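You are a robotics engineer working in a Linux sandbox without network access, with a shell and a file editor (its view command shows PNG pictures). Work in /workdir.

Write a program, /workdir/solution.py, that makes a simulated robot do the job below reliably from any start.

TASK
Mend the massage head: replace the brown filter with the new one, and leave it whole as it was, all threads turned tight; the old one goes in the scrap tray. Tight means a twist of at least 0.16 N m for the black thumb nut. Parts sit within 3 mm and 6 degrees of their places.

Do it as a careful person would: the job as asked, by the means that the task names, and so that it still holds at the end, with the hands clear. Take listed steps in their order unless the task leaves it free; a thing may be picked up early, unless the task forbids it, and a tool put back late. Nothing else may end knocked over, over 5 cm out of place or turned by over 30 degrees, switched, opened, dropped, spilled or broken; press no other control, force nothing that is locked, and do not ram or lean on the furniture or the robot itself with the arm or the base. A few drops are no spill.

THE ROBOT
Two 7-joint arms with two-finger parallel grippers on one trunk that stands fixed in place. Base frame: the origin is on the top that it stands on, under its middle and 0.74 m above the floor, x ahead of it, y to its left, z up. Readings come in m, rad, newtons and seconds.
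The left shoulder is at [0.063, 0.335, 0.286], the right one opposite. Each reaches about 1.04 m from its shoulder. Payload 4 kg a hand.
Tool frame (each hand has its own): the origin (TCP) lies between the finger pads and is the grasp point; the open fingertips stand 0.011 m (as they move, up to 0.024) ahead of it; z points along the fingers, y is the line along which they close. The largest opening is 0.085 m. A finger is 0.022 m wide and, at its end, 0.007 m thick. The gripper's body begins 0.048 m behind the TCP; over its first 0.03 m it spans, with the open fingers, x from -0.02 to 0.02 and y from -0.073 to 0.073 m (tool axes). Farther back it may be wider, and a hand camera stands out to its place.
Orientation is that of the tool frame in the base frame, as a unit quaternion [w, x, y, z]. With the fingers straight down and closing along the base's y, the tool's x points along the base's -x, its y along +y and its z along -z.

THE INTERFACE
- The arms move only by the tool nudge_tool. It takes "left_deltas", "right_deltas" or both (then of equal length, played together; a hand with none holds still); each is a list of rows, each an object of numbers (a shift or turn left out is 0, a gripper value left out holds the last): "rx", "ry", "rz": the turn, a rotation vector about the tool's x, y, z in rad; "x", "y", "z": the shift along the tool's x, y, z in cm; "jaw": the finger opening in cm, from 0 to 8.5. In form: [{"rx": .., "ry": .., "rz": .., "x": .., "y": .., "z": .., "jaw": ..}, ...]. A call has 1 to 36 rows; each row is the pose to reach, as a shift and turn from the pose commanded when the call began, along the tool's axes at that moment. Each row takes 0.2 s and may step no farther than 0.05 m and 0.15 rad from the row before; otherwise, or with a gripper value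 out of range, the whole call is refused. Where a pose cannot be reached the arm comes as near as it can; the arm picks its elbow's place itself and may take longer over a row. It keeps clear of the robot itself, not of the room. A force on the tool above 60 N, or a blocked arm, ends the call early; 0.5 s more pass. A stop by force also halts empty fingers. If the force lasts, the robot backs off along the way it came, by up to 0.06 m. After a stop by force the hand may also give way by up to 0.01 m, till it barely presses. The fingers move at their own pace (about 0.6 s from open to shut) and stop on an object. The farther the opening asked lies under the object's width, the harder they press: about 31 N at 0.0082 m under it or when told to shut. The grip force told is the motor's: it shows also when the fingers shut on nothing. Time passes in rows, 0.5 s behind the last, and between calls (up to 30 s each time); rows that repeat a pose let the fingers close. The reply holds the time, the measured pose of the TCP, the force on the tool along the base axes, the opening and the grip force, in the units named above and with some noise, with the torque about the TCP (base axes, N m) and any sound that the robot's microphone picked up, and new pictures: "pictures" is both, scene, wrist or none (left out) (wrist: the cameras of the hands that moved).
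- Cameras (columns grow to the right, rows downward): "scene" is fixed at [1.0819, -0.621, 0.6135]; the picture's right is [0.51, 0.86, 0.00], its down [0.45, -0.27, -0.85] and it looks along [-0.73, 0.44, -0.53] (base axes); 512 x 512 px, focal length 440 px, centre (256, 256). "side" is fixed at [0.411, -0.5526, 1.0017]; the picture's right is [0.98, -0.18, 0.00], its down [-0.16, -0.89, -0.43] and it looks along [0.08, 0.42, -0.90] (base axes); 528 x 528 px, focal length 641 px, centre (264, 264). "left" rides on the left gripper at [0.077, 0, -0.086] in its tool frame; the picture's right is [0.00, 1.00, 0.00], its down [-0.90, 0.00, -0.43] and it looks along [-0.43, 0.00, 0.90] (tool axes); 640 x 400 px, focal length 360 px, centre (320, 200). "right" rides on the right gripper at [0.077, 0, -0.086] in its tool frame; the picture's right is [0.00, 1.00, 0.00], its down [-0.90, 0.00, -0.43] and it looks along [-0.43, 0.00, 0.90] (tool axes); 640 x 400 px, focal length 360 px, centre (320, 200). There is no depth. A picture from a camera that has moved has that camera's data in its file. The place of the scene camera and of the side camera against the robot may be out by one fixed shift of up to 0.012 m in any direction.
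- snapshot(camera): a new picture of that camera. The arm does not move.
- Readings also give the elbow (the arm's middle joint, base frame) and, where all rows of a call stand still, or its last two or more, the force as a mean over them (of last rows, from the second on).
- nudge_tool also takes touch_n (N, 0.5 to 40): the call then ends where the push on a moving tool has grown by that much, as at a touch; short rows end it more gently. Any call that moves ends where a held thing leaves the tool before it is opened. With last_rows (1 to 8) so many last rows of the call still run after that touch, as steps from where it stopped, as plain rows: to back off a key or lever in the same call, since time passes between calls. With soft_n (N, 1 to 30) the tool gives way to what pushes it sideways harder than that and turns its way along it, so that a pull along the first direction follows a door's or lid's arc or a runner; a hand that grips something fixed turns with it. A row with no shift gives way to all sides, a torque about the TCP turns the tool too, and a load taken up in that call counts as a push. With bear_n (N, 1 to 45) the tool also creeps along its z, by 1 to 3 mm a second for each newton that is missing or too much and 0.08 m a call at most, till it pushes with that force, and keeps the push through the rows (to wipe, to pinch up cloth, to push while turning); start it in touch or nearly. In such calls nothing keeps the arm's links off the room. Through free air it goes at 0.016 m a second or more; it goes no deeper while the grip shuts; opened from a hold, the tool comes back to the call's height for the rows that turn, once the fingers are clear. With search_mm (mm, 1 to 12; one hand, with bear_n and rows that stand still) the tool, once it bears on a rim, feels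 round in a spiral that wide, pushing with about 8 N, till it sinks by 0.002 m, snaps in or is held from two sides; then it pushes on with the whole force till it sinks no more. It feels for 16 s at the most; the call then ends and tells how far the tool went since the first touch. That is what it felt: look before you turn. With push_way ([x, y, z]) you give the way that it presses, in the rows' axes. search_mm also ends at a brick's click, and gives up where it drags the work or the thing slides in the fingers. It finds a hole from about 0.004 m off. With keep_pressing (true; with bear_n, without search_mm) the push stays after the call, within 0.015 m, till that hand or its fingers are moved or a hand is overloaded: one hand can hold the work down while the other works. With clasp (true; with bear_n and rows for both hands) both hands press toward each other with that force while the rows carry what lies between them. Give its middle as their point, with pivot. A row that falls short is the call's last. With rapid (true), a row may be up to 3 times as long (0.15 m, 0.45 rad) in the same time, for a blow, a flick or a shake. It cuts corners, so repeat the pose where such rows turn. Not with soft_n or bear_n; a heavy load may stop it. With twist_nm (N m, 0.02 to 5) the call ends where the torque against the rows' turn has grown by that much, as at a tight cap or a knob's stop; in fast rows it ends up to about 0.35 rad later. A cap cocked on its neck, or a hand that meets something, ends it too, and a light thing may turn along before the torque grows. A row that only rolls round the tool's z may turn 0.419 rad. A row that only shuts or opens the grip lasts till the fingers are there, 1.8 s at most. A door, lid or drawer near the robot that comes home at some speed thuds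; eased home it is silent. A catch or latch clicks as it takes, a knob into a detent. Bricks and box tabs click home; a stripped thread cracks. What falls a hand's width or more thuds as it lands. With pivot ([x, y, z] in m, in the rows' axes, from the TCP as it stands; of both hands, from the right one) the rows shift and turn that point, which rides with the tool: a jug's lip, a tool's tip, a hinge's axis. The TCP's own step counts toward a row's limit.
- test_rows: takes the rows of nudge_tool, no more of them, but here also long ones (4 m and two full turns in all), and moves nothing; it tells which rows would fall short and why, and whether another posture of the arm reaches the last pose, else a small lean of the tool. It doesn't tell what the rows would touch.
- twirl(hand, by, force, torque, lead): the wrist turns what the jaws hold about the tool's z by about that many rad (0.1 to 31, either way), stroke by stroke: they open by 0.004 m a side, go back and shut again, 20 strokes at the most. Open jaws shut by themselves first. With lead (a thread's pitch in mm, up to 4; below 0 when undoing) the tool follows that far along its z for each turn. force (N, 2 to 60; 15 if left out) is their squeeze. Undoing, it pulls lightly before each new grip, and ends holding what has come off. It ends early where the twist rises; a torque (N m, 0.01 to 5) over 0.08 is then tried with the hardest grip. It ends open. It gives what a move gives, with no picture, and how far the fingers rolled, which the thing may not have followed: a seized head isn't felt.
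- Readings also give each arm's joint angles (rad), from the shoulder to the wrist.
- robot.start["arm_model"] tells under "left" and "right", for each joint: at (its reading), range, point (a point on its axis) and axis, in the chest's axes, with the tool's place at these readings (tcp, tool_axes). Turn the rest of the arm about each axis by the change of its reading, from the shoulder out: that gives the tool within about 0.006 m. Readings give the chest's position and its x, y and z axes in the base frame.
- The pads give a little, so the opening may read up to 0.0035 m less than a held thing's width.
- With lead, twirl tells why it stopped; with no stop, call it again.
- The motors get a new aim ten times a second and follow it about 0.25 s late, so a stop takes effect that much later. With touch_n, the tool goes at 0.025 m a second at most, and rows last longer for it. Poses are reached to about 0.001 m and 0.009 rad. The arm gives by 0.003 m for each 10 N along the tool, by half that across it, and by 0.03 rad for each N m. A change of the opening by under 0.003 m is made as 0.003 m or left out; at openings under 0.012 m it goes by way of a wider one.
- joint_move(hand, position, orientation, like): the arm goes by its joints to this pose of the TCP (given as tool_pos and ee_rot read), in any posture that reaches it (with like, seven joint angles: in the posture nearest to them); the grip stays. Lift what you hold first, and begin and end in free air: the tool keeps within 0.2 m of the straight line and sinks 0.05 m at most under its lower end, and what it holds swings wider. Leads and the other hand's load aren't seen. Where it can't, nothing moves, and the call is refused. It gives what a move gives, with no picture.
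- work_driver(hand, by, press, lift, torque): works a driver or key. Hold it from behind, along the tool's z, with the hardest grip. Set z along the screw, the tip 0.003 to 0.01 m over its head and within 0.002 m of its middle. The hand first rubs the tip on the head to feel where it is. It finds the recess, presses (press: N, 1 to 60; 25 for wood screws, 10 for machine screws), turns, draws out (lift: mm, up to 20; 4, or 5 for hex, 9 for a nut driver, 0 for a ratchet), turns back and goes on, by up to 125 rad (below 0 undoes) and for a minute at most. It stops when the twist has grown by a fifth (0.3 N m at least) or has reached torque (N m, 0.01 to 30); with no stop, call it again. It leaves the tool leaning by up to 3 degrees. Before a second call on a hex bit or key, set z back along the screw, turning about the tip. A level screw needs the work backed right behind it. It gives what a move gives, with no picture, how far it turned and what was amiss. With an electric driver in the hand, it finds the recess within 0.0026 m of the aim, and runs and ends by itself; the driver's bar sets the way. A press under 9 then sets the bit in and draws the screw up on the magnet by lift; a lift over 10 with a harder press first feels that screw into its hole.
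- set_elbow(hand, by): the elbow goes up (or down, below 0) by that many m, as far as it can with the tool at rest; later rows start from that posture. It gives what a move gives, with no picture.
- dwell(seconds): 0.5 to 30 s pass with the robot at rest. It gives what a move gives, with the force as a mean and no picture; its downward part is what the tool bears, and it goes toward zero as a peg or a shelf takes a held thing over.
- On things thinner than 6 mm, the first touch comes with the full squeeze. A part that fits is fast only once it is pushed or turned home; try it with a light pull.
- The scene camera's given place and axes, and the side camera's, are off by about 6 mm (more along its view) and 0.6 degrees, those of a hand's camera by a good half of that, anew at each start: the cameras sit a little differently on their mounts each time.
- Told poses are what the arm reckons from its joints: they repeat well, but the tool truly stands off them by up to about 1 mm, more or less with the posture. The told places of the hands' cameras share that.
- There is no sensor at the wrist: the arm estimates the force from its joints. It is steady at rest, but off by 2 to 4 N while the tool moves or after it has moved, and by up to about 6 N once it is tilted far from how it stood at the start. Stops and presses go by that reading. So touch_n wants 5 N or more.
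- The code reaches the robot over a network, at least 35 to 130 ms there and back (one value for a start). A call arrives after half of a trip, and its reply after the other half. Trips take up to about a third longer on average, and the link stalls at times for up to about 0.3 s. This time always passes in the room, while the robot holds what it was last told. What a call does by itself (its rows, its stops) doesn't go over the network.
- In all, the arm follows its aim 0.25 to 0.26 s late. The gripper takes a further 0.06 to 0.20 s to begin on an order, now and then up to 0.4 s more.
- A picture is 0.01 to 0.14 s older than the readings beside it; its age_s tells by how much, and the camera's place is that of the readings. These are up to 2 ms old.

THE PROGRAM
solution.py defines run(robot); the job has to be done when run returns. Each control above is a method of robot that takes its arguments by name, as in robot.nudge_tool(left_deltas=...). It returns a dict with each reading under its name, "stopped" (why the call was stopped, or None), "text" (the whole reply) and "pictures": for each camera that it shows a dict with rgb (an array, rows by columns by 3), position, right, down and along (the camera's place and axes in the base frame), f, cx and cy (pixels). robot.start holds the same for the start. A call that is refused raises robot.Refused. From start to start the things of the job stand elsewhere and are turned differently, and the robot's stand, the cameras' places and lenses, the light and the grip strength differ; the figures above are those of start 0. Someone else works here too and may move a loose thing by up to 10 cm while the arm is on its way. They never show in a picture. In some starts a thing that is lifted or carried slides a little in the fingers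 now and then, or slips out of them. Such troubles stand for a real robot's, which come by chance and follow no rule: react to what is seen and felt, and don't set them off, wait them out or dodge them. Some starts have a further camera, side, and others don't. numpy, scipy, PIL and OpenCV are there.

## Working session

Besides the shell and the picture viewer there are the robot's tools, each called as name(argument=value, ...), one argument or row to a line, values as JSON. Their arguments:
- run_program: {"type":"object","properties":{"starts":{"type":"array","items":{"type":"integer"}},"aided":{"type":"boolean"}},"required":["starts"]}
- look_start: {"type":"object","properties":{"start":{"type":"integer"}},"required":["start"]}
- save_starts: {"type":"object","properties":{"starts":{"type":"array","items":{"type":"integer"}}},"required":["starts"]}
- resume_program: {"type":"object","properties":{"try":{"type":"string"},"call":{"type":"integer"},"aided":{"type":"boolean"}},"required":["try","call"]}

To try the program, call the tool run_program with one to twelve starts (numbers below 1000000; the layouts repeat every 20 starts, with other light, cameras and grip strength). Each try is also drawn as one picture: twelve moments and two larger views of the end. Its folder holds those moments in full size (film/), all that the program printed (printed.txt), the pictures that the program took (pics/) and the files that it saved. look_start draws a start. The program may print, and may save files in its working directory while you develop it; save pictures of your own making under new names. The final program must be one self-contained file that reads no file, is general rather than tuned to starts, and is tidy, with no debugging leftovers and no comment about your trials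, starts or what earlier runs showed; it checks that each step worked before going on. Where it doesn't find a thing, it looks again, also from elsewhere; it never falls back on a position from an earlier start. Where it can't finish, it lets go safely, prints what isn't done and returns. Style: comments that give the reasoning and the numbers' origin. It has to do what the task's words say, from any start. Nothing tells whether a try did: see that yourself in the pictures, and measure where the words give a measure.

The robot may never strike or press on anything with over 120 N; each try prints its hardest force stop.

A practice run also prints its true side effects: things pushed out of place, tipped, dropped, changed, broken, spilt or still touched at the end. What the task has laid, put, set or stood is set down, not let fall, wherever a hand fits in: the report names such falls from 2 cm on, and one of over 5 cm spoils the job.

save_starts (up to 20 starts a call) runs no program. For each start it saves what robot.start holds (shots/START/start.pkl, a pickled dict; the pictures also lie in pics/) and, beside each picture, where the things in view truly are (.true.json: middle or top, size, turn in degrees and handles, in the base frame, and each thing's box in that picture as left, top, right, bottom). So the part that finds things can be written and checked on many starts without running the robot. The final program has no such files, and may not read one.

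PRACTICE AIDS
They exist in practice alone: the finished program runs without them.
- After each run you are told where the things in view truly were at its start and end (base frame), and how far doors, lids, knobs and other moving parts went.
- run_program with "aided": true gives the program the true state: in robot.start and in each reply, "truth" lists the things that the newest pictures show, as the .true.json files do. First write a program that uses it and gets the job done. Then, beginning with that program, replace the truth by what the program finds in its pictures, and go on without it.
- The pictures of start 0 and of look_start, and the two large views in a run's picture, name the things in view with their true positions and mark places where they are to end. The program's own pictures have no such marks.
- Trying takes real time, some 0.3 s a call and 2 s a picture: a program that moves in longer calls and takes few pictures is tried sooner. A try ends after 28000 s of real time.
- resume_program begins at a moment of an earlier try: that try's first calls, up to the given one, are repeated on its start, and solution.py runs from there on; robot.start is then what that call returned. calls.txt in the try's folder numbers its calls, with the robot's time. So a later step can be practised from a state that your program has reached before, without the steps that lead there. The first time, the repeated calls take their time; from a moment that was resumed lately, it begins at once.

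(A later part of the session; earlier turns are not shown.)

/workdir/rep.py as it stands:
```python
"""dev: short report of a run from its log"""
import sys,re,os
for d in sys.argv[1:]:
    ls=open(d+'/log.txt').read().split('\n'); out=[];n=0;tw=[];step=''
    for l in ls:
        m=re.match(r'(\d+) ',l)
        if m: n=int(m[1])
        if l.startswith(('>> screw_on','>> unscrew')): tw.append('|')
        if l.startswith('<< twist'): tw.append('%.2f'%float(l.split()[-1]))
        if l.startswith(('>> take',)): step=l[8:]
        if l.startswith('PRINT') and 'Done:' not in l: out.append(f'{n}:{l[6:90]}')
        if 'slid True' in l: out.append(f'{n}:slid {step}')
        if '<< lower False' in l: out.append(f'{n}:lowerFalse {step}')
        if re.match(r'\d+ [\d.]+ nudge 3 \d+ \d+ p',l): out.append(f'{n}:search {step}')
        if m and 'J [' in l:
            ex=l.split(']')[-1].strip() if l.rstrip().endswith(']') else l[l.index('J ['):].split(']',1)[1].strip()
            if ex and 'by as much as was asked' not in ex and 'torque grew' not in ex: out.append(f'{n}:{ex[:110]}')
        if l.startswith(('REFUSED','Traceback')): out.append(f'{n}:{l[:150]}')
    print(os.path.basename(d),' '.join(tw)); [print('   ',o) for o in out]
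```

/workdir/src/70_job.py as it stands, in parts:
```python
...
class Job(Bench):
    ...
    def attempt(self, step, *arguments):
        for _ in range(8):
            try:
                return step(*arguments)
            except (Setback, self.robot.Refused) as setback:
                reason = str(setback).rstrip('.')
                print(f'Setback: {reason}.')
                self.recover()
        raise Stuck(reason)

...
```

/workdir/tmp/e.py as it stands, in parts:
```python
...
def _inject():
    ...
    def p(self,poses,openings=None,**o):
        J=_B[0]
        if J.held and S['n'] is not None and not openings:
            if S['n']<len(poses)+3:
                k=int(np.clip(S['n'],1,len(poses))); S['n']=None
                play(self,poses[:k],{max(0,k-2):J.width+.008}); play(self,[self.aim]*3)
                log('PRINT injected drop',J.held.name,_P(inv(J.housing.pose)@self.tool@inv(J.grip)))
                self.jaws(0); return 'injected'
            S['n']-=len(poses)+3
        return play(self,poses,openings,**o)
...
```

run_program(
  starts=[73,74,75,76,78,79,80,81],
  aided=true,
)

```text
start 73: the program ran to its end; ended at 806 s after 384 calls; force stops 0; side effects: none; picture: runs/023_start73/film.png
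truly, at the start (base frame, m): massage head middle [0.386, 0.141, 0.043], turned 38.0 degrees; new filter middle [0.281, -0.006, 0.019], turned -70.0 degrees; green roller middle [0.375, 0.116, 0.055], turned 38.0 degrees; green roller middle [0.413, 0.146, 0.055], turned 38.0 degrees; grey sealing frame middle [0.394, 0.131, 0.069], turned 38.0 degrees; black thumb nut middle [0.339, 0.087, 0.075], turned 38.0 degrees; black thumb nut middle [0.449, 0.174, 0.075], turned 38.0 degrees; brown filter middle [0.394, 0.131, 0.027], turned 38.0 degrees; scrap tray top [0.525, 0.291, 0.012], turned 37.0 degrees; scrap tray middle [0.525, 0.291, 0.019], turned 37.0 degrees; service board middle [0.4, 0.141, 0.004], turned 37.0 degrees
truly, at the end (base frame, m): massage head middle [0.387, 0.141, 0.043], turned 38.0 degrees; new filter middle [0.393, 0.131, 0.027], turned -142.0 degrees; green roller middle [0.376, 0.115, 0.054], turned 38.0 degrees; green roller middle [0.414, 0.145, 0.054], turned -142.0 degrees; grey sealing frame middle [0.395, 0.13, 0.069], turned 38.0 degrees; black thumb nut middle [0.338, 0.02, 0.018], turned -159.0 degrees; black thumb nut middle [0.353, 0.284, 0.01], turned 160.0 degrees; brown filter middle [0.523, 0.295, 0.023], turned -144.0 degrees; scrap tray top [0.524, 0.294, 0.012], turned 35.0 degrees; service board middle [0.4, 0.141, 0.004], turned 37.0 degrees; scrap tray middle [0.524, 0.294, 0.019], turned 35.0 degrees

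start 74: the program ran to its end; ended at 780 s after 379 calls; force stops 0; side effects: none; picture: runs/023_start74/film.png
truly, at the start (base frame, m): massage head middle [0.267, -0.1, 0.043], turned 79.0 degrees; new filter middle [0.236, -0.289, 0.019], turned 125.0 degrees; green roller middle [0.275, -0.126, 0.055], turned 79.0 degrees; green roller middle [0.284, -0.079, 0.055], turned 79.0 degrees; grey sealing frame middle [0.28, -0.103, 0.069], turned 79.0 degrees; black thumb nut middle [0.267, -0.172, 0.075], turned 79.0 degrees; black thumb nut middle [0.293, -0.034, 0.075], turned 79.0 degrees; brown filter middle [0.28, -0.103, 0.027], turned 79.0 degrees; scrap tray top [0.216, 0.066, 0.012], turned 89.0 degrees; service board middle [0.257, -0.125, 0.004], turned 89.0 degrees; scrap tray middle [0.216, 0.066, 0.019], turned 89.0 degrees
truly, at the end (base frame, m): massage head middle [0.267, -0.099, 0.043], turned 79.0 degrees; new filter middle [0.28, -0.102, 0.027], turned -101.0 degrees; green roller middle [0.276, -0.126, 0.054], turned -101.0 degrees; green roller middle [0.285, -0.079, 0.054], turned 79.0 degrees; grey sealing frame middle [0.28, -0.102, 0.069], turned 79.0 degrees; black thumb nut middle [0.198, -0.204, 0.018], turned 176.0 degrees; black thumb nut middle [0.201, -0.032, 0.018], turned -146.0 degrees; brown filter middle [0.22, 0.066, 0.023], turned 88.0 degrees; scrap tray top [0.216, 0.066, 0.012], turned 89.0 degrees; service board middle [0.257, -0.125, 0.004], turned 89.0 degrees; scrap tray middle [0.216, 0.066, 0.019], turned 89.0 degrees

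start 75: the program ran to its end; ended at 815 s after 356 calls; force stops 0; side effects: none; picture: runs/023_start75/film.png
truly, at the start (base frame, m): massage head middle [0.264, -0.152, 0.043], turned 95.0 degrees; new filter middle [0.252, -0.299, 0.019], turned -25.0 degrees; green roller middle [0.279, -0.175, 0.055], turned 95.0 degrees; green roller middle [0.274, -0.127, 0.055], turned 95.0 degrees; grey sealing frame middle [0.277, -0.151, 0.069], turned 95.0 degrees; black thumb nut middle [0.283, -0.22, 0.075], turned 95.0 degrees; black thumb nut middle [0.27, -0.081, 0.075], turned 95.0 degrees; brown filter middle [0.277, -0.151, 0.027], turned 95.0 degrees; scrap tray top [0.217, 0.043, 0.012], turned 90.0 degrees; scrap tray middle [0.217, 0.043, 0.019], turned 90.0 degrees; service board middle [0.262, -0.147, 0.004], turned 90.0 degrees
truly, at the end (base frame, m): massage head middle [0.265, -0.152, 0.043], turned 95.0 degrees; new filter middle [0.278, -0.151, 0.027], turned 95.0 degrees; green roller middle [0.28, -0.175, 0.054], turned 95.0 degrees; green roller middle [0.275, -0.128, 0.054], turned -85.0 degrees; grey sealing frame middle [0.278, -0.152, 0.069], turned 96.0 degrees; black thumb nut middle [0.338, -0.272, 0.018], turned -146.0 degrees; black thumb nut middle [0.186, -0.095, 0.018], turned -85.0 degrees; brown filter middle [0.214, 0.045, 0.023], turned 89.0 degrees; scrap tray top [0.214, 0.045, 0.012], turned 89.0 degrees; service board middle [0.262, -0.147, 0.004], turned 90.0 degrees; scrap tray middle [0.214, 0.045, 0.019], turned 89.0 degrees

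start 76: the program ran to its end; ended at 792 s after 372 calls; force stops 0; side effects: none; picture: runs/023_start76/film.png
truly, at the start (base frame, m): massage head middle [0.51, -0.235, 0.043], turned -9.0 degrees; new filter middle [0.359, -0.228, 0.019], turned -52.0 degrees; green roller middle [0.485, -0.244, 0.055], turned -9.0 degrees; green roller middle [0.532, -0.251, 0.055], turned -9.0 degrees; grey sealing frame middle [0.508, -0.248, 0.069], turned -9.0 degrees; black thumb nut middle [0.439, -0.237, 0.075], turned -9.0 degrees; black thumb nut middle [0.578, -0.258, 0.075], turned -9.0 degrees; brown filter middle [0.508, -0.248, 0.027], turned -9.0 degrees; scrap tray top [0.717, -0.175, 0.012], turned 4.0 degrees; service board middle [0.531, -0.234, 0.004], turned 4.0 degrees; service leaflet middle [0.529, 0.268, 0.133], turned 6.0 degrees; scrap tray middle [0.717, -0.175, 0.019], turned 4.0 degrees
truly, at the end (base frame, m): massage head middle [0.511, -0.232, 0.043], turned -11.0 degrees; new filter middle [0.508, -0.245, 0.027], turned 169.0 degrees; green roller middle [0.486, -0.24, 0.054], turned -11.0 degrees; green roller middle [0.532, -0.25, 0.054], turned -11.0 degrees; grey sealing frame middle [0.508, -0.244, 0.069], turned -11.0 degrees; black thumb nut middle [0.42, -0.341, 0.021], turned -178.0 degrees; black thumb nut middle [0.613, -0.175, 0.018], turned -74.0 degrees; brown filter middle [0.717, -0.176, 0.023], turned -175.0 degrees; scrap tray top [0.717, -0.175, 0.012], turned 4.0 degrees; service board middle [0.53, -0.234, 0.004], turned 4.0 degrees; scrap tray middle [0.717, -0.175, 0.019], turned 4.0 degrees; service leaflet middle [0.529, 0.268, 0.133], turned 6.0 degrees

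start 78: the program ran to its end; ended at 792 s after 355 calls; force stops 0; side effects: none; picture: runs/023_start78/film.png
truly, at the start (base frame, m): massage head middle [0.58, -0.212, 0.043], turned -6.0 degrees; new filter middle [0.337, -0.155, 0.019], turned -24.0 degrees; green roller middle [0.555, -0.223, 0.055], turned -6.0 degrees; green roller middle [0.603, -0.228, 0.055], turned -6.0 degrees; grey sealing frame middle [0.579, -0.225, 0.069], turned -6.0 degrees; black thumb nut middle [0.51, -0.218, 0.075], turned -6.0 degrees; black thumb nut middle [0.649, -0.232, 0.075], turned -6.0 degrees; brown filter middle [0.579, -0.225, 0.027], turned -6.0 degrees; scrap tray top [0.757, -0.163, 0.012], turned -1.0 degrees; service board middle [0.566, -0.204, 0.004], turned -1.0 degrees; service leaflet middle [0.491, 0.284, 0.133], turned 0.0 degrees
truly, at the end (base frame, m): massage head middle [0.58, -0.212, 0.043], turned -6.0 degrees; new filter middle [0.579, -0.225, 0.027], turned -6.0 degrees; green roller middle [0.555, -0.222, 0.054], turned 174.0 degrees; green roller middle [0.603, -0.228, 0.054], turned -6.0 degrees; grey sealing frame middle [0.579, -0.225, 0.069], turned -6.0 degrees; black thumb nut middle [0.522, -0.136, 0.018], turned -177.0 degrees; black thumb nut middle [0.674, -0.148, 0.018], turned -26.0 degrees; brown filter middle [0.755, -0.164, 0.023], turned 178.0 degrees; scrap tray top [0.757, -0.163, 0.012], turned -1.0 degrees; service board middle [0.566, -0.204, 0.004], turned -1.0 degrees; scrap tray middle [0.757, -0.163, 0.019], turned -1.0 degrees; service leaflet middle [0.491, 0.284, 0.133], turned 0.0 degrees

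start 79: the program ran to its end; ended at 897 s after 404 calls; force stops 0; side effects: none; picture: runs/023_start79/film.png
truly, at the start (base frame, m): massage head middle [0.469, -0.226, 0.043], turned -2.0 degrees; new filter middle [0.31, -0.217, 0.019], turned -93.0 degrees; green roller middle [0.444, -0.238, 0.055], turned -2.0 degrees; green roller middle [0.492, -0.24, 0.055], turned -2.0 degrees; grey sealing frame middle [0.468, -0.239, 0.069], turned -2.0 degrees; black thumb nut middle [0.398, -0.237, 0.075], turned -2.0 degrees; black thumb nut middle [0.538, -0.242, 0.075], turned -2.0 degrees; brown filter middle [0.468, -0.239, 0.027], turned -2.0 degrees; scrap tray top [0.711, -0.198, 0.012], turned -6.0 degrees; service leaflet middle [0.444, 0.272, 0.133], turned 3.0 degrees; service board middle [0.517, -0.222, 0.004], turned -6.0 degrees; scrap tray middle [0.711, -0.198, 0.019], turned -6.0 degrees
truly, at the end (base frame, m): massage head middle [0.468, -0.228, 0.043], turned -2.0 degrees; new filter middle [0.467, -0.241, 0.027], turned 179.0 degrees; green roller middle [0.444, -0.24, 0.054], turned 179.0 degrees; green roller middle [0.491, -0.242, 0.054], turned 179.0 degrees; grey sealing frame middle [0.468, -0.242, 0.069], turned -1.0 degrees; black thumb nut middle [0.318, -0.144, 0.018], turned 150.0 degrees; black thumb nut middle [0.369, -0.146, 0.018], turned 146.0 degrees; brown filter middle [0.713, -0.199, 0.023], turned 174.0 degrees; scrap tray top [0.711, -0.198, 0.012], turned -6.0 degrees; service board middle [0.517, -0.222, 0.004], turned -6.0 degrees; service leaflet middle [0.444, 0.272, 0.133], turned 3.0 degrees; scrap tray middle [0.711, -0.198, 0.019], turned -6.0 degrees

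start 80: the program ran to its end; ended at 739 s after 358 calls; force stops 0; side effects: none; picture: runs/023_start80/film.png
truly, at the start (base frame, m): massage head middle [0.393, -0.223, 0.043], turned 8.0 degrees; new filter middle [0.224, -0.153, 0.019], turned 23.0 degrees; green roller middle [0.371, -0.239, 0.055], turned 8.0 degrees; green roller middle [0.419, -0.232, 0.055], turned 8.0 degrees; grey sealing frame middle [0.395, -0.236, 0.069], turned 8.0 degrees; black thumb nut middle [0.326, -0.246, 0.075], turned 8.0 degrees; black thumb nut middle [0.464, -0.226, 0.075], turned 8.0 degrees; brown filter middle [0.395, -0.236, 0.027], turned 8.0 degrees; scrap tray top [0.631, -0.162, 0.012], turned -1.0 degrees; service board middle [0.44, -0.204, 0.004], turned -1.0 degrees; scrap tray middle [0.631, -0.162, 0.019], turned -1.0 degrees; service leaflet middle [0.445, 0.284, 0.133], turned -1.0 degrees
truly, at the end (base frame, m): massage head middle [0.396, -0.227, 0.043], turned 5.0 degrees; new filter middle [0.397, -0.24, 0.027], turned 5.0 degrees; green roller middle [0.373, -0.242, 0.054], turned 5.0 degrees; green roller middle [0.421, -0.238, 0.054], turned 5.0 degrees; grey sealing frame middle [0.398, -0.24, 0.069], turned 5.0 degrees; black thumb nut middle [0.396, -0.131, 0.018], turned 179.0 degrees; black thumb nut middle [0.449, -0.144, 0.018], turned -175.0 degrees; brown filter middle [0.631, -0.159, 0.023], turned -1.0 degrees; scrap tray top [0.631, -0.161, 0.012], turned -1.0 degrees; service board middle [0.44, -0.204, 0.004], turned -1.0 degrees; service leaflet middle [0.445, 0.284, 0.133], turned -1.0 degrees; scrap tray middle [0.631, -0.161, 0.019], turned -1.0 degrees

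start 81: the program ran to its end; ended at 836 s after 377 calls; force stops 0; side effects: none; picture: runs/023_start81/film.png
truly, at the start (base frame, m): massage head middle [0.473, -0.22, 0.043], turned 8.0 degrees; new filter middle [0.264, -0.237, 0.019], turned 69.0 degrees; green roller middle [0.451, -0.236, 0.055], turned 8.0 degrees; green roller middle [0.498, -0.229, 0.055], turned 8.0 degrees; grey sealing frame middle [0.474, -0.233, 0.069], turned 8.0 degrees; black thumb nut middle [0.405, -0.242, 0.075], turned 8.0 degrees; black thumb nut middle [0.544, -0.223, 0.075], turned 8.0 degrees; brown filter middle [0.474, -0.233, 0.027], turned 8.0 degrees; scrap tray top [0.646, -0.159, 0.012], turned 0.0 degrees; service leaflet middle [0.459, 0.264, 0.133], turned 0.0 degrees; service board middle [0.456, -0.205, 0.004], turned 0.0 degrees; scrap tray middle [0.646, -0.159, 0.019], turned 0.0 degrees
truly, at the end (base frame, m): massage head middle [0.47, -0.224, 0.043], turned 8.0 degrees; new filter middle [0.472, -0.236, 0.027], turned 8.0 degrees; green roller middle [0.449, -0.24, 0.054], turned -172.0 degrees; green roller middle [0.496, -0.234, 0.054], turned -172.0 degrees; grey sealing frame middle [0.473, -0.237, 0.069], turned 8.0 degrees; black thumb nut middle [0.406, -0.153, 0.018], turned -172.0 degrees; black thumb nut middle [0.49, -0.129, 0.018], turned 155.0 degrees; brown filter middle [0.645, -0.16, 0.023], turned -179.0 degrees; scrap tray top [0.645, -0.159, 0.012], turned 1.0 degrees; service board middle [0.456, -0.205, 0.004], turned 1.0 degrees; scrap tray middle [0.645, -0.159, 0.019], turned 1.0 degrees; service leaflet middle [0.459, 0.264, 0.133], turned 0.0 degrees
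```

```bash
cd /workdir; ./py rep.py runs/023* | grep -v "Setback: injected\|slipped out" | sed -E 's/injected drop //; s/Setback: //; s/ +/ /g; s/\[ ?(-?[0-9]+)[.0-9]* (-?[0-9]+)[.0-9]* (-?[0-9]+).*/[\1 \2 \3]/' | tr -d '\n' | sed 's/023_/\n/g'; echo; grep -n "T black thumb nut (0.4[0-9]*, -0.3" runs/023_start76/log.txt | tail -4; grep -h "^cpu" runs/023*/log.txt runs/022*/log.txt | awk '{printf "%d/%d ",$2,$4}'
```

```text
start73 | 0.06 | -0.04 116:roller [-115 66 44] 151:heard: thud 152:roller [110 72 111] 188:heard: thud 189:brown filter [201 48 93] 228:the fingers missed the new filter. 245:new filter [-52 17 92] 269:search new filter 271:the arm fell short. 287:search new filter 287:the left tool went since the first touch: [-0.0035, 0.0026, -0.007] stopped in row 3 (left hand): it sank and  300:roller [-113 66 72] 340:roller [23 0 111]
start74 | 0.05 | -0.10 114:heard: thud 115:roller [187 -5 111] 154:roller [136 -15 40] 192:brown filter [152 91 93] 231:the fingers missed the new filter. 247:heard: thud 248:new filter [-173 -60 92] 290:roller [-23 0 103] 335:roller [24 -0 108]
start75 | -0.08 | -0.01 114:heard: thud 115:roller [114 69 43] 156:roller [-43 104 107] 188:brown filter [0 0 44] 232:new filter [-0 -0 92] 271:roller [-23 0 73] 309:roller [-42 104 34]
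start76 | -0.05 | 0.01 116:roller [-98 -97 32] 151:roller [24 -0 111] 183:brown filter [0 0 27] 227:new filter [-0 1 92] 263:roller [-55 -42 111] 310:roller [53 20 110]
start78 | -0.04 | -0.04 113:roller [-43 5 111] 150:roller [24 0 96] 189:brown filter [-170 -63 91] 230:new filter [248 -45 74] 267:roller [-136 24 52] 307:roller [23 0 111]
start79 | 0.00 | -0.03 117:roller [-113 -75 40] 157:roller [23 -8 112] 190:brown filter [-241 -50 92] 232:new filter [92 -11 92] 254:the new filter had tumbled and needs a new grip. 276:the new filter had tumbled and needs a new grip. 313:roller [-24 0 111] 355:roller [22 -0 104]
start80 | -0.06 | -0.09 111:roller [-23 0 112] 143:roller [24 -0 96] 178:brown filter [37 9 92] 219:new filter [-165 102 91] 271:roller [-41 111 111] 313:roller [24 -0 88]
start81 | 0.07 | -0.02 115:roller [-112 70 40] 156:roller [24 0 112] 192:heard: thud 193:brown filter [179 52 63] 235:new filter [-209 21 37] 278:search new filter 278:the right tool went since the first touch: [-0.0033, -0.0042, -0.0075] stopped in row 3 (right hand): it sank  292:roller [-23 -0 111] 331:heard: thud 332:roller [122 -36 111]
217:      T black thumb nut (0.41, -0.304, 0.115) 129.0 0
225:      T black thumb nut (0.411, -0.305, 0.018) 129.0 0
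732:      T black thumb nut (0.42, -0.34, 0.021) 179.0 86
735:      T black thumb nut (0.42, -0.341, 0.021) -178.0 90
102/1561 97/1421 106/1502 84/1433 121/1440 137/1635 83/1367 117/1547 69/1675 83/1738 72/1641 68/1558 68/1586 82/1612 82/1614 72/1650 75/1557 70/1522 
```

```bash
cd /workdir && ./ll runs/023_start73 246 290 125 | grep -v ">> rec\|>> det\|>> exam" | sed -n '9,60p' | sed -E 's/ Mz.* w / w /; s/ j7.*//' ; sed -n 722,733p runs/023_start76/log.txt | cut -c1-120
```

```text
<< detect
250 578.8 5 p [0.3449 0.1123 0.1423] F [0.6 -3.2 -0.3] w 0.0848 0.0
252 582.4 14 p [0.3443 0.116 0.142] F [-1.6 -2.7 -0.8] w 0.0848 0.0
 FIT new filter [334.9 124.5 38 53.2 0.] 0.33 moved [5.9 12.5 0 -5.3 0.]
 FIT new filter [329 112.1 38 66.1 0.] 0.26 moved [-7.8 11.1 0 7.6 0.]
<< recognise 0.93 [317.6 106.8 59.9 64.6 0.6]
<< examine True [317.6 106.8 59.9 64.6 0.6] 1.0
254 588.9 12 p [0.3183 0.1071 0.1351] F [-1.8 -1.5 1.1] w 0.0245 0.1
 FIT new filter [317.5 106.9 59.9 64.5 0.6] 0.92 moved [0.1 0.2 -0 -0 0.]
256 590.2 3 p [0.3183 0.1071 0.1351] F [-1.8 -1.4 1.0] w 0.0245 0.0
257 593.0 11 6 p [0.3181 0.1076 0.0948] F [-1.2 -2.8 -0.2] w 0.0245 0.0
258 594.2 1 p [0.318 0.1076 0.0948] F [-1.2 -2.7 0.0] w 0.012 36.8
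259 595.4 3 p [0.3176 0.1079 0.1007] F [-0.4 -2.5 -1.4] w 0.012 37.0
260 596.5 3 p [0.3178 0.1075 0.1149] F [-0.1 -0.8 -1.0] w 0.012 36.9
261 597.5 2 p [0.3175 0.1078 0.1358] F [-1.9 -2.1 0.3] w 0.012 36.3
>> carry
262 599.5 7 p [0.3943 0.1319 0.1352] F [-1.1 -2.0 -0.5] w 0.012 36.4
 FIT new filter [394.4 131.8 100.3 37 0.1] 0.88 moved [0 0.1 -0 -0.3 0.]
 FIT new filter [394.2 132 100.4 37 1.4] 0.88 moved [-0 0.4 0.2 -0.2 1.5]
<< slid False
 FIT massage head [394.6 130.2 8 37.2 0.] 0.92 moved [-0.1 -0.4 0 0 0.]
>> lower
264 601.9 3 p [0.3945 0.131 0.1353] F [-1.2 -1.9 -0.5] w 0.012 37.1
265 606.1 18 6 p [0.3942 0.1312 0.0665] F [-1.1 -2.5 0.0] w 0.012 36.6
266 607.0 2 6 p [0.3946 0.1303 0.0611] F [-0.9 -2.3 -0.1] w 0.012 36.7
267 608.2 5 6 p [0.3951 0.1297 0.0574] F [-2.7 -2.6 0.4] w 0.012 37.8
268 609.3 4 6 p [0.3948 0.1302 0.057] F [-1.9 -1.9 -0.6] w 0.012 37.0
269 626.7 3 9 4 p [0.3938 0.1303 0.0504] F [-0.2 -10.0 9.2] w 0.012 36.8
<< lower True
270 628.1 1 p [0.3943 0.1308 0.0504] F [-0.2 -1.5 0.1] w 0.024 0.1
271 629.7 5 p [0.3918 0.1369 0.1344] F [-1.6 -2.8 -0.1] w 0.024 0.0
PRINT Setback: the arm fell short.
>> seat new filter
>> take new filter
272 630.9 3 p [0.3941 0.1308 0.1349] F [-1.5 -2.5 -0.6] w 0.024 0.0
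 FIT new filter [394.5 130.8 15.5 37.9 0.6] 0.99 moved [0.1 0.3 0 0.1 0.]
274 632.2 3 p [0.3936 0.132 0.1348] F [-2.6 -2.4 -0.2] w 0.024 0.0
275 637.2 22 6 p [0.3943 0.1318 0.0499] F [-1.1 -1.9 0.9] w 0.024 0.0
276 638.4 1 p [0.3944 0.1317 0.0502] F [-0.9 -2.0 1.4] w 0.012 36.2
277 639.3 2 p [0.3944 0.1317 0.0559] F [-2.0 -3.4 0.1] w 0.012 37.3
278 640.5 3 p [0.3943 0.1308 0.0699] F [-2.6 -2.0 0.4] w 0.012 36.5
279 641.9 4 p [0.3941 0.1311 0.1355] F [-1.6 -1.7 0.7] w 0.012 36.9
>> carry
280 643.0 3 p [0.3942 0.1308 0.1346] F [-1.1 -1.8 0.1] w 0.012 37.2
 FIT new filter [394.6 130.7 99.9 36.8 0.2] 0.9 moved [0.2 0.2 0 -0.3 0.]
 FIT new filter [394.5 130.9 100.2 36.8 2.] 0.88 moved [0.2 0.4 0.4 -0.2 2.1]
<< slid False
 FIT massage head [395.2 129.8 8 37.7 0.] 0.91 moved [0.2 -0.8 0 0.5 0.]
>> lower
282 645.5 3 p [0.3945 0.13 0.1343] F [-1.1 -2.5 0.1] w 0.012 36.3
283 649.6 18 6 p [0.3948 0.1307 0.066] F [-0.1 -3.4 -0.8] w 0.012 37.2
284 650.7 2 6 p [0.3948 0.1297 0.0601] F [0.1 -3.2 -1.3] w 0.012 36.6
305 683.8 nudge 1 p [0.3192, -0.3128, 0.038] F [0.5, 1.4, 4.5] Mz 0.16 w 0.0276 34.2 J [0.2, 0.49, 0.18, 2.46, -0.42, 0.
306 684.8 nudge 2 p [0.3192, -0.3131, 0.0436] F [0.4, 0.4, 0.7] Mz 0.06 w 0.0276 34.7 J [0.21, 0.48, 0.2, 2.46, -0.41, 0
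      T green roller (0.319, -0.312, 0.027) 4.0 9
307 686.0 nudge 3 p [0.3199, -0.3126, 0.058] F [0.2, 0.7, 1.8] Mz 0.01 w 0.0276 34.8 J [0.27, 0.43, 0.27, 2.44, -0.38, 0
      T green roller (0.32, -0.311, 0.042) 4.0 9
308 687.5 nudge 4 p [0.319, -0.3129, 0.1352] F [-0.4, 0.0, -0.4] Mz 0.16 w 0.0276 34.9 J [0.46, 0.18, 0.46, 2.35, -0.14,
      T green roller (0.319, -0.312, 0.119) 4.0 9
>> carry
309 690.0 nudge 9 p [0.4517, -0.2554, 0.1347] F [-0.9, 0.8, 2.1] Mz 0.11 w 0.0365 0.1 J [0.51, 0.46, 0.45, 1.93, -0.27, 
      T green roller (0.352, -0.328, 0.022) 13.0 48
      T black thumb nut (0.42, -0.34, 0.021) 179.0 86
310 691.1 nudge 3 p [0.4518, -0.2554, 0.1349] F [-1.0, 0.7, 2.0] Mz 0.12 w 0.0365 0.0 J [0.51, 0.46, 0.45, 1.93, -0.27, 
```

```bash
cd /workdir && f(){ awk -v a=$2 -v b=$3 '/^[0-9]+ /{n=$1} n>=a&&n<=b' runs/$1/log.txt | grep -v "snap\|>>" | sed -E 's/ Mz.*J \[[^]]*\]//; s/ +/ /g; s/ cpu.*//; s/nudge//' | cut -c1-$4; }; grep "T massage\|<< mount" runs/023_start73/log.txt | sed -n '1,2p;$p'; f 023_start73 284 289 100 | grep -v massage; grep "^269 " runs/023_start73/log.txt | cut -c60-; grep "^26[8]\|^27[01] " runs/023_start73/log.txt | sed 's/.*J/J/'; echo; awk '/^[0-9]+ /{n=$1} n<278' runs/023_start81/log.txt | grep "T massage" | tail -1; f 023_start81 271 280 100
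```

```text
      T massage head (0.386, 0.141, 0.043) 38.0 0
   FIT massage head [393.1 130.7  15.8  38.3   0. ] 0.75 moved [-0.5 11.   7.8 -1.7  0. ] cpu 1.69
   FIT massage head [394.1 130.8   8.   38.1   0. ] 0.74 moved [ 0.  -0.1  0.  -0.2  0. ] cpu 0.13
284 650.7  2 6 p [0.3948, 0.1297, 0.0601] F [0.1, -3.2, -1.3]
 T new filter (0.396, 0.129, 0.037) -142.0 1
285 651.9  5 6 p [0.3956, 0.1289, 0.0573] F [-1.1, -3.1, 0.0] stopped in row 3 (left hand): the forc
 T new filter (0.396, 0.128, 0.034) -142.0 0
286 652.9  4 6 p [0.3958, 0.1288, 0.0573] F [-1.0, -2.3, 0.5] stopped in row 2 (left hand): the forc
 T new filter (0.397, 0.128, 0.034) -142.0 0
287 657.7  3 9 4 p [0.3924, 0.1313, 0.0502] F [-2.5, -2.7, 0.9] the left tool went since the first t
 T new filter (0.393, 0.131, 0.027) -142.0 0
<< lower True
288 658.8  1 p [0.3924, 0.1313, 0.0501] F [-2.1, -2.5, -0.5]
289 660.4  5 p [0.3917, 0.1319, 0.135] F [-0.4, -3.2, -0.3]
10.0, 9.2] Mz 0.1 w 0.012 36.8 J [0.47, 0.59, -0.09, 2.04, 0.1, 0.5, 0.27] the left tool went since the first touch: [-0.0012, 0.0008, -0.0004]
J [0.47, 0.58, -0.09, 2.03, 0.09, 0.52, 0.29] stopped in row 3 (left hand): the force on the tool changed by as much as was asked; the commanded pose now lies on the row's line, as far along as th
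J [0.47, 0.59, -0.09, 2.05, 0.1, 0.5, 0.28]
J [0.42, 0.41, -0.13, 1.97, 0.07, 0.76, 0.32]

   FIT massage head [ 474.1 -233.7    8.     7.6    0. ] 0.91 moved [-0.2 -0.4  0.   0.   0. ] cpu 0.31
271 638.0  9 p [0.4749, -0.2331, 0.1353] F [0.3, -1.3, -0.2]
 T new filter (0.475, -0.232, 0.112) 8.0 0
 FIT new filter [ 474.8 -233.9 101.3 8.2 0.3] 0.72 moved [-0.2 -0.7 0. 0.7 0. ]
 FIT new filter [ 472. -210.3 97.8 7.5 12.5] 0.59 moved [ 0.1 23.1 -3.4 -0.1 12.3]
<< slid False
 FIT massage head [ 474.1 -233.7 8. 7.6 0. ] 0.91 moved [-0.2 -0.4 0. 0. 0. ]
273 640.3  3 p [0.4747, -0.2334, 0.1353] F [-0.2, -1.1, -0.8]
 T new filter (0.475, -0.233, 0.112) 7.0 0
274 644.5  18 6 p [0.4746, -0.2335, 0.0656] F [-0.4, -0.1, 0.3]
 T new filter (0.474, -0.233, 0.042) 7.0 0
275 645.4  2 6 p [0.4735, -0.2331, 0.0601] F [-0.4, -1.5, -0.2]
 T new filter (0.473, -0.232, 0.037) 7.0 0
276 646.6  5 6 p [0.4748, -0.2323, 0.0572] F [-0.2, -0.3, 0.9] stopped in row 3 (right hand): the fo
 T new filter (0.475, -0.232, 0.034) 7.0 0
277 647.8  4 6 p [0.4747, -0.2321, 0.0572] F [-1.4, -1.3, 1.0] stopped in row 3 (right hand): the fo
 T new filter (0.475, -0.231, 0.034) 7.0 0
278 664.1  3 9 4 p [0.4715, -0.2371, 0.0494] F [-0.9, -1.5, 0.9] the right tool went since the first
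 T massage head (0.47, -0.224, 0.043) 8.0 0
 T new filter (0.471, -0.236, 0.027) 8.0 0
<< lower True
279 665.1  1 p [0.4716, -0.2371, 0.0493] F [-0.6, -1.5, -0.3]
 T new filter (0.472, -0.236, 0.027) 8.0 0
280 666.7  5 p [0.4709, -0.2367, 0.1357] F [-0.8, -0.8, 0.1]
```

```bash
cd /workdir && wc -l src/*.py && cat src/10_geometry.py src/50_arm.py
```

```text
   73 src/10_geometry.py
  122 src/20_shapes.py
  288 src/30_vision.py
   91 src/40_parts.py
  144 src/50_arm.py
  278 src/60_bench.py
  498 src/70_job.py
   96 src/aided.py
   73 src/aided2.py
  116 src/arm0.py
   77 src/dev.py
   24 src/inject.py
 1880 total
from contextlib import suppress
from dataclasses import dataclass
from functools import cached_property
from itertools import product

import cv2
import numpy as np
from scipy.spatial.transform import Rotation

PI = np.pi
MM = 0.001
inv = np.linalg.inv
norm = np.linalg.norm


# ---------------------------------------------------------------------------------------------
# Poses: 4 x 4 matrices in the base frame, in metres.

def pose(x=0., y=0., z=0., yaw=0.):
    T = np.eye(4)
    T[:2, :2] = [[np.cos(yaw), -np.sin(yaw)], [np.sin(yaw), np.cos(yaw)]]
    T[:3, 3] = x, y, z
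    return T


def turn(x=0., y=0., z=0.):
    T = np.eye(4)
    T[:3, :3] = Rotation.from_rotvec([x, y, z]).as_matrix()
    return T


def wrap(angle, period=2 * PI):
    return (angle + period / 2) % period - period / 2


def yaw_of(T):
    """The heading of the x axis, taken from y so that a lean about y leaves it alone."""
    up = np.sign(T[2, 2])
    return np.arctan2(-up * T[0, 1], up * T[1, 1])


def tilt_of(tool):
    """The angle between a tool's fingers and straight down."""
    return np.arccos(np.clip(-tool[2, 2], -1, 1))


def rotvec_of(T):
    return Rotation.from_matrix(T[:3, :3]).as_rotvec()


def raised(T, by):
    return pose(z=by) @ T


def at_height(T, z):
    return raised(T, z - T[2, 3])


def level(T):
    return pose(*T[:3, 3], yaw_of(T))


def apart(A, B):
    """The distance of two poses as seen from above."""
    return norm(A[:2, 3] - B[:2, 3])


def carried(T, points):
    return points @ T[:3, :3].T + T[:3, 3]


DOWN = turn(x=PI)           # fingers straight down, the camera on the side of the heading


# ---------------------------------------------------------------------------------------------
# One arm.

class Setback(Exception):
    """A step went wrong in a way that may be mended by doing it again."""


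class Stuck(Exception):
    """The job cannot go on."""


class Arm:
    def __init__(self, robot, hand):
        self.robot, self.hand, self.reply = robot, hand, robot.start
        models, chest = robot.start['arm_model'], np.array(robot.start['chest position'])
        model = models[hand]
        self.zero, self.axes = np.array(model['at']), np.array(model['axis'])
        self.points = model['point'] + chest
        self.home = pose(*(model['tcp'] + chest))
        self.home[:3, :3] = np.transpose(model['tool_axes'])
        self.shoulder = pose(*self.points[0, :2], self.points[1, 2])
        # The robot's upright parts on the table: the feet of both arms, and the pole between.
        self.posts = np.array([m['point'][0] + chest for m in models.values()] + [chest])[:, :2]
        self.aim = self.tool            # rows count from the pose last commanded, so keep it

    def read(self, name):
        return np.array(self.reply[f'{self.hand}_{name}'])

    @property
    def tool(self):
        T = pose(*self.read('tool_pos'))
        T[:3, :3] = Rotation.from_quat(np.roll(self.read('ee_rot'), -1)).as_matrix()
        return T

    def bearing(self, T):
        return np.arctan2(*(T - self.shoulder)[1::-1, 3])

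    def wrist(self, T):
        """How far the last joint is from the middle of its range, with the tool at T."""
        return wrap(yaw_of(T) - self.bearing(T))

    def reaches(self, T, margin=0.):
        """Whether T is in reach and clear of the robot's own posts.

        By the arm's model the wrist lies 0.31 m behind the TCP, the elbow's range lets it come
        0.245 to 0.73 m from the shoulder, and the last joint turns 3.05 rad either way.
        """
        # Wrist, TCP, camera and both knuckles, each with the room it needs from a post's axis.
        hand = carried(T, np.array([(0, 0, -0.31), (0, 0, 0), (0.06, 0, -0.09),
                                    (0, 0.04, -0.05), (0, -0.04, -0.05)]))
        room = norm(hand[:, :2] - self.posts[:, None], axis=2) - [0.14, 0.09, 0.11, 0.11, 0.11]
        return (0.255 + margin < norm(hand[0] - self.shoulder[:3, 3]) < 0.725 - margin
                and T[2, 2] < 0 and abs(self.wrist(T)) < 2.7 and room.min() > margin)

    def posture(self, T):
        """Joint angles near T with the elbow straight up, which leaves the wrist the most room."""
        sense = self.axes[0, 2]
        angles = np.array([sense * self.bearing(T), 0.5, 0, 1.6, 0, 1.0, sense * self.wrist(T)])
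        for _ in range(30):
            link, columns = np.eye(4), []
            for point, axis, angle in zip(self.points, self.axes, angles - self.zero):
                columns.append((carried(link, point), link[:3, :3] @ axis))
                link = link @ pose(*point) @ turn(*axis * angle) @ pose(*-point)
            now = link @ self.home
            J = np.array([[*np.cross(a, now[:3, 3] - p), *0.3 * a] for p, a in columns]).T
            J[:, 2] = 0
            miss = np.r_[T[:3, 3] - now[:3, 3], 0.3 * rotvec_of(T @ inv(now))]
            step = J.T @ np.linalg.solve(J @ J.T + 1e-4 * np.eye(6), miss)
            angles += step / max(1, np.abs(step).max() / 0.4)
        return angles

    def rise(self, bearing, wrist):
        """Draws in above all that stands on the table, then swings round to that bearing."""
        def perch(bearing, wrist):
            return at_height(self.shoulder, 0.42) @ pose(yaw=bearing) @ pose(0.4, yaw=wrist) @ DOWN

        self.play(self.path([perch(self.bearing(self.aim), self.wrist(self.aim))], 0.04))
        T = perch(bearing, wrist)
        try:
            self.reply = self.robot.joint_move(
                hand=self.hand, position=T[:3, 3].tolist(), like=self.posture(T).tolist(),
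                orientation=np.roll(Rotation.from_matrix(T[:3, :3]).as_quat(), 1).tolist())
            self.aim = self.tool if self.reply['stopped'] else T
        except self.robot.Refused:      # then in the posture that the arm has
            for between in np.linspace(self.bearing(self.aim), bearing, 5):
                self.play(self.path([perch(between, self.wrist(self.aim))], 0.04))

    def play(self, poses, openings=None, **options):
        """One call through the poses, with openings by row; returns why it stopped, if it did."""
        rows = []
        for i, T in enumerate(poses):
            step = inv(self.aim) @ T
            values = np.r_[100 * step[:3, 3], rotvec_of(step)].tolist()
            rows.append(dict(zip(('x', 'y', 'z', 'rx', 'ry', 'rz'), values)))
            if openings and i in openings:
                rows[i]['jaw'] = 100 * float(openings[i])
        self.reply = self.robot.nudge_tool(**{f'{self.hand}_deltas': rows}, **options)
        miss = inv(poses[-1]) @ self.tool
        stopped = self.reply['stopped']
        if 'bear_n' in options and not stopped:
            # The press leaves the commanded pose deeper than the tool, by some 0.4 mm a newton.
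            end = self.tool if 'search_mm' in options else poses[-1]
            self.aim = at_height(end, self.tool[2, 3] - 0.4 * MM * options['bear_n'])
        elif stopped or norm(miss[:3, 3]) > 5 * MM or norm(rotvec_of(miss)) > 0.05:
            self.aim, stopped = self.tool, stopped or 'the arm fell short'
        else:
            self.aim = poses[-1]
        return stopped

    def path(self, goals, step):
        """Rows along straight lines; the wrist turns through its middle, never past its ends."""
        poses = [self.aim]
        for goal in goals:
            start = poses[-1]
            spin = self.wrist(goal) + self.bearing(goal) - self.wrist(start) - self.bearing(start)
            lean = rotvec_of(inv(start) @ pose(yaw=-spin) @ goal)
            shift = goal[:3, 3] - start[:3, 3]
            count = int(max(norm(shift) / step, (abs(spin) + norm(lean)) / 0.14)) + 1
            for share in np.arange(1, count + 1) / count:
                poses.append(pose(yaw=share * spin) @ start @ turn(*share * lean))
                poses[-1][:3, 3] = start[:3, 3] + share * shift
        return poses[1:]

    def move(self, *goals, opening=None, step=0.04):
        """Moves through free air; meeting anything there is a setback."""
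        poses = self.path(goals, step)
        for first in range(0, len(poses), 36):
            stopped = self.play(poses[first:first + 36], opening and {0: opening})
            if stopped:
                raise Setback(stopped)

    def jaws(self, opening):
        self.play([self.aim], {0: opening})

    def rolled(self, goal, step, rise=0.):
        """Rows to a goal that differs by a turn about the fingers, over which the tool rises."""
        angle = self.wrist(self.aim) - self.wrist(goal)
        count = int(abs(angle) / step) + 1
        # The first row takes up any other offset, as only a plain roll may turn this fast.
        return [raised(goal, -left * rise) @ pose(yaw=-left * angle)
                for left in np.linspace(1, 0, count + 1)]
```

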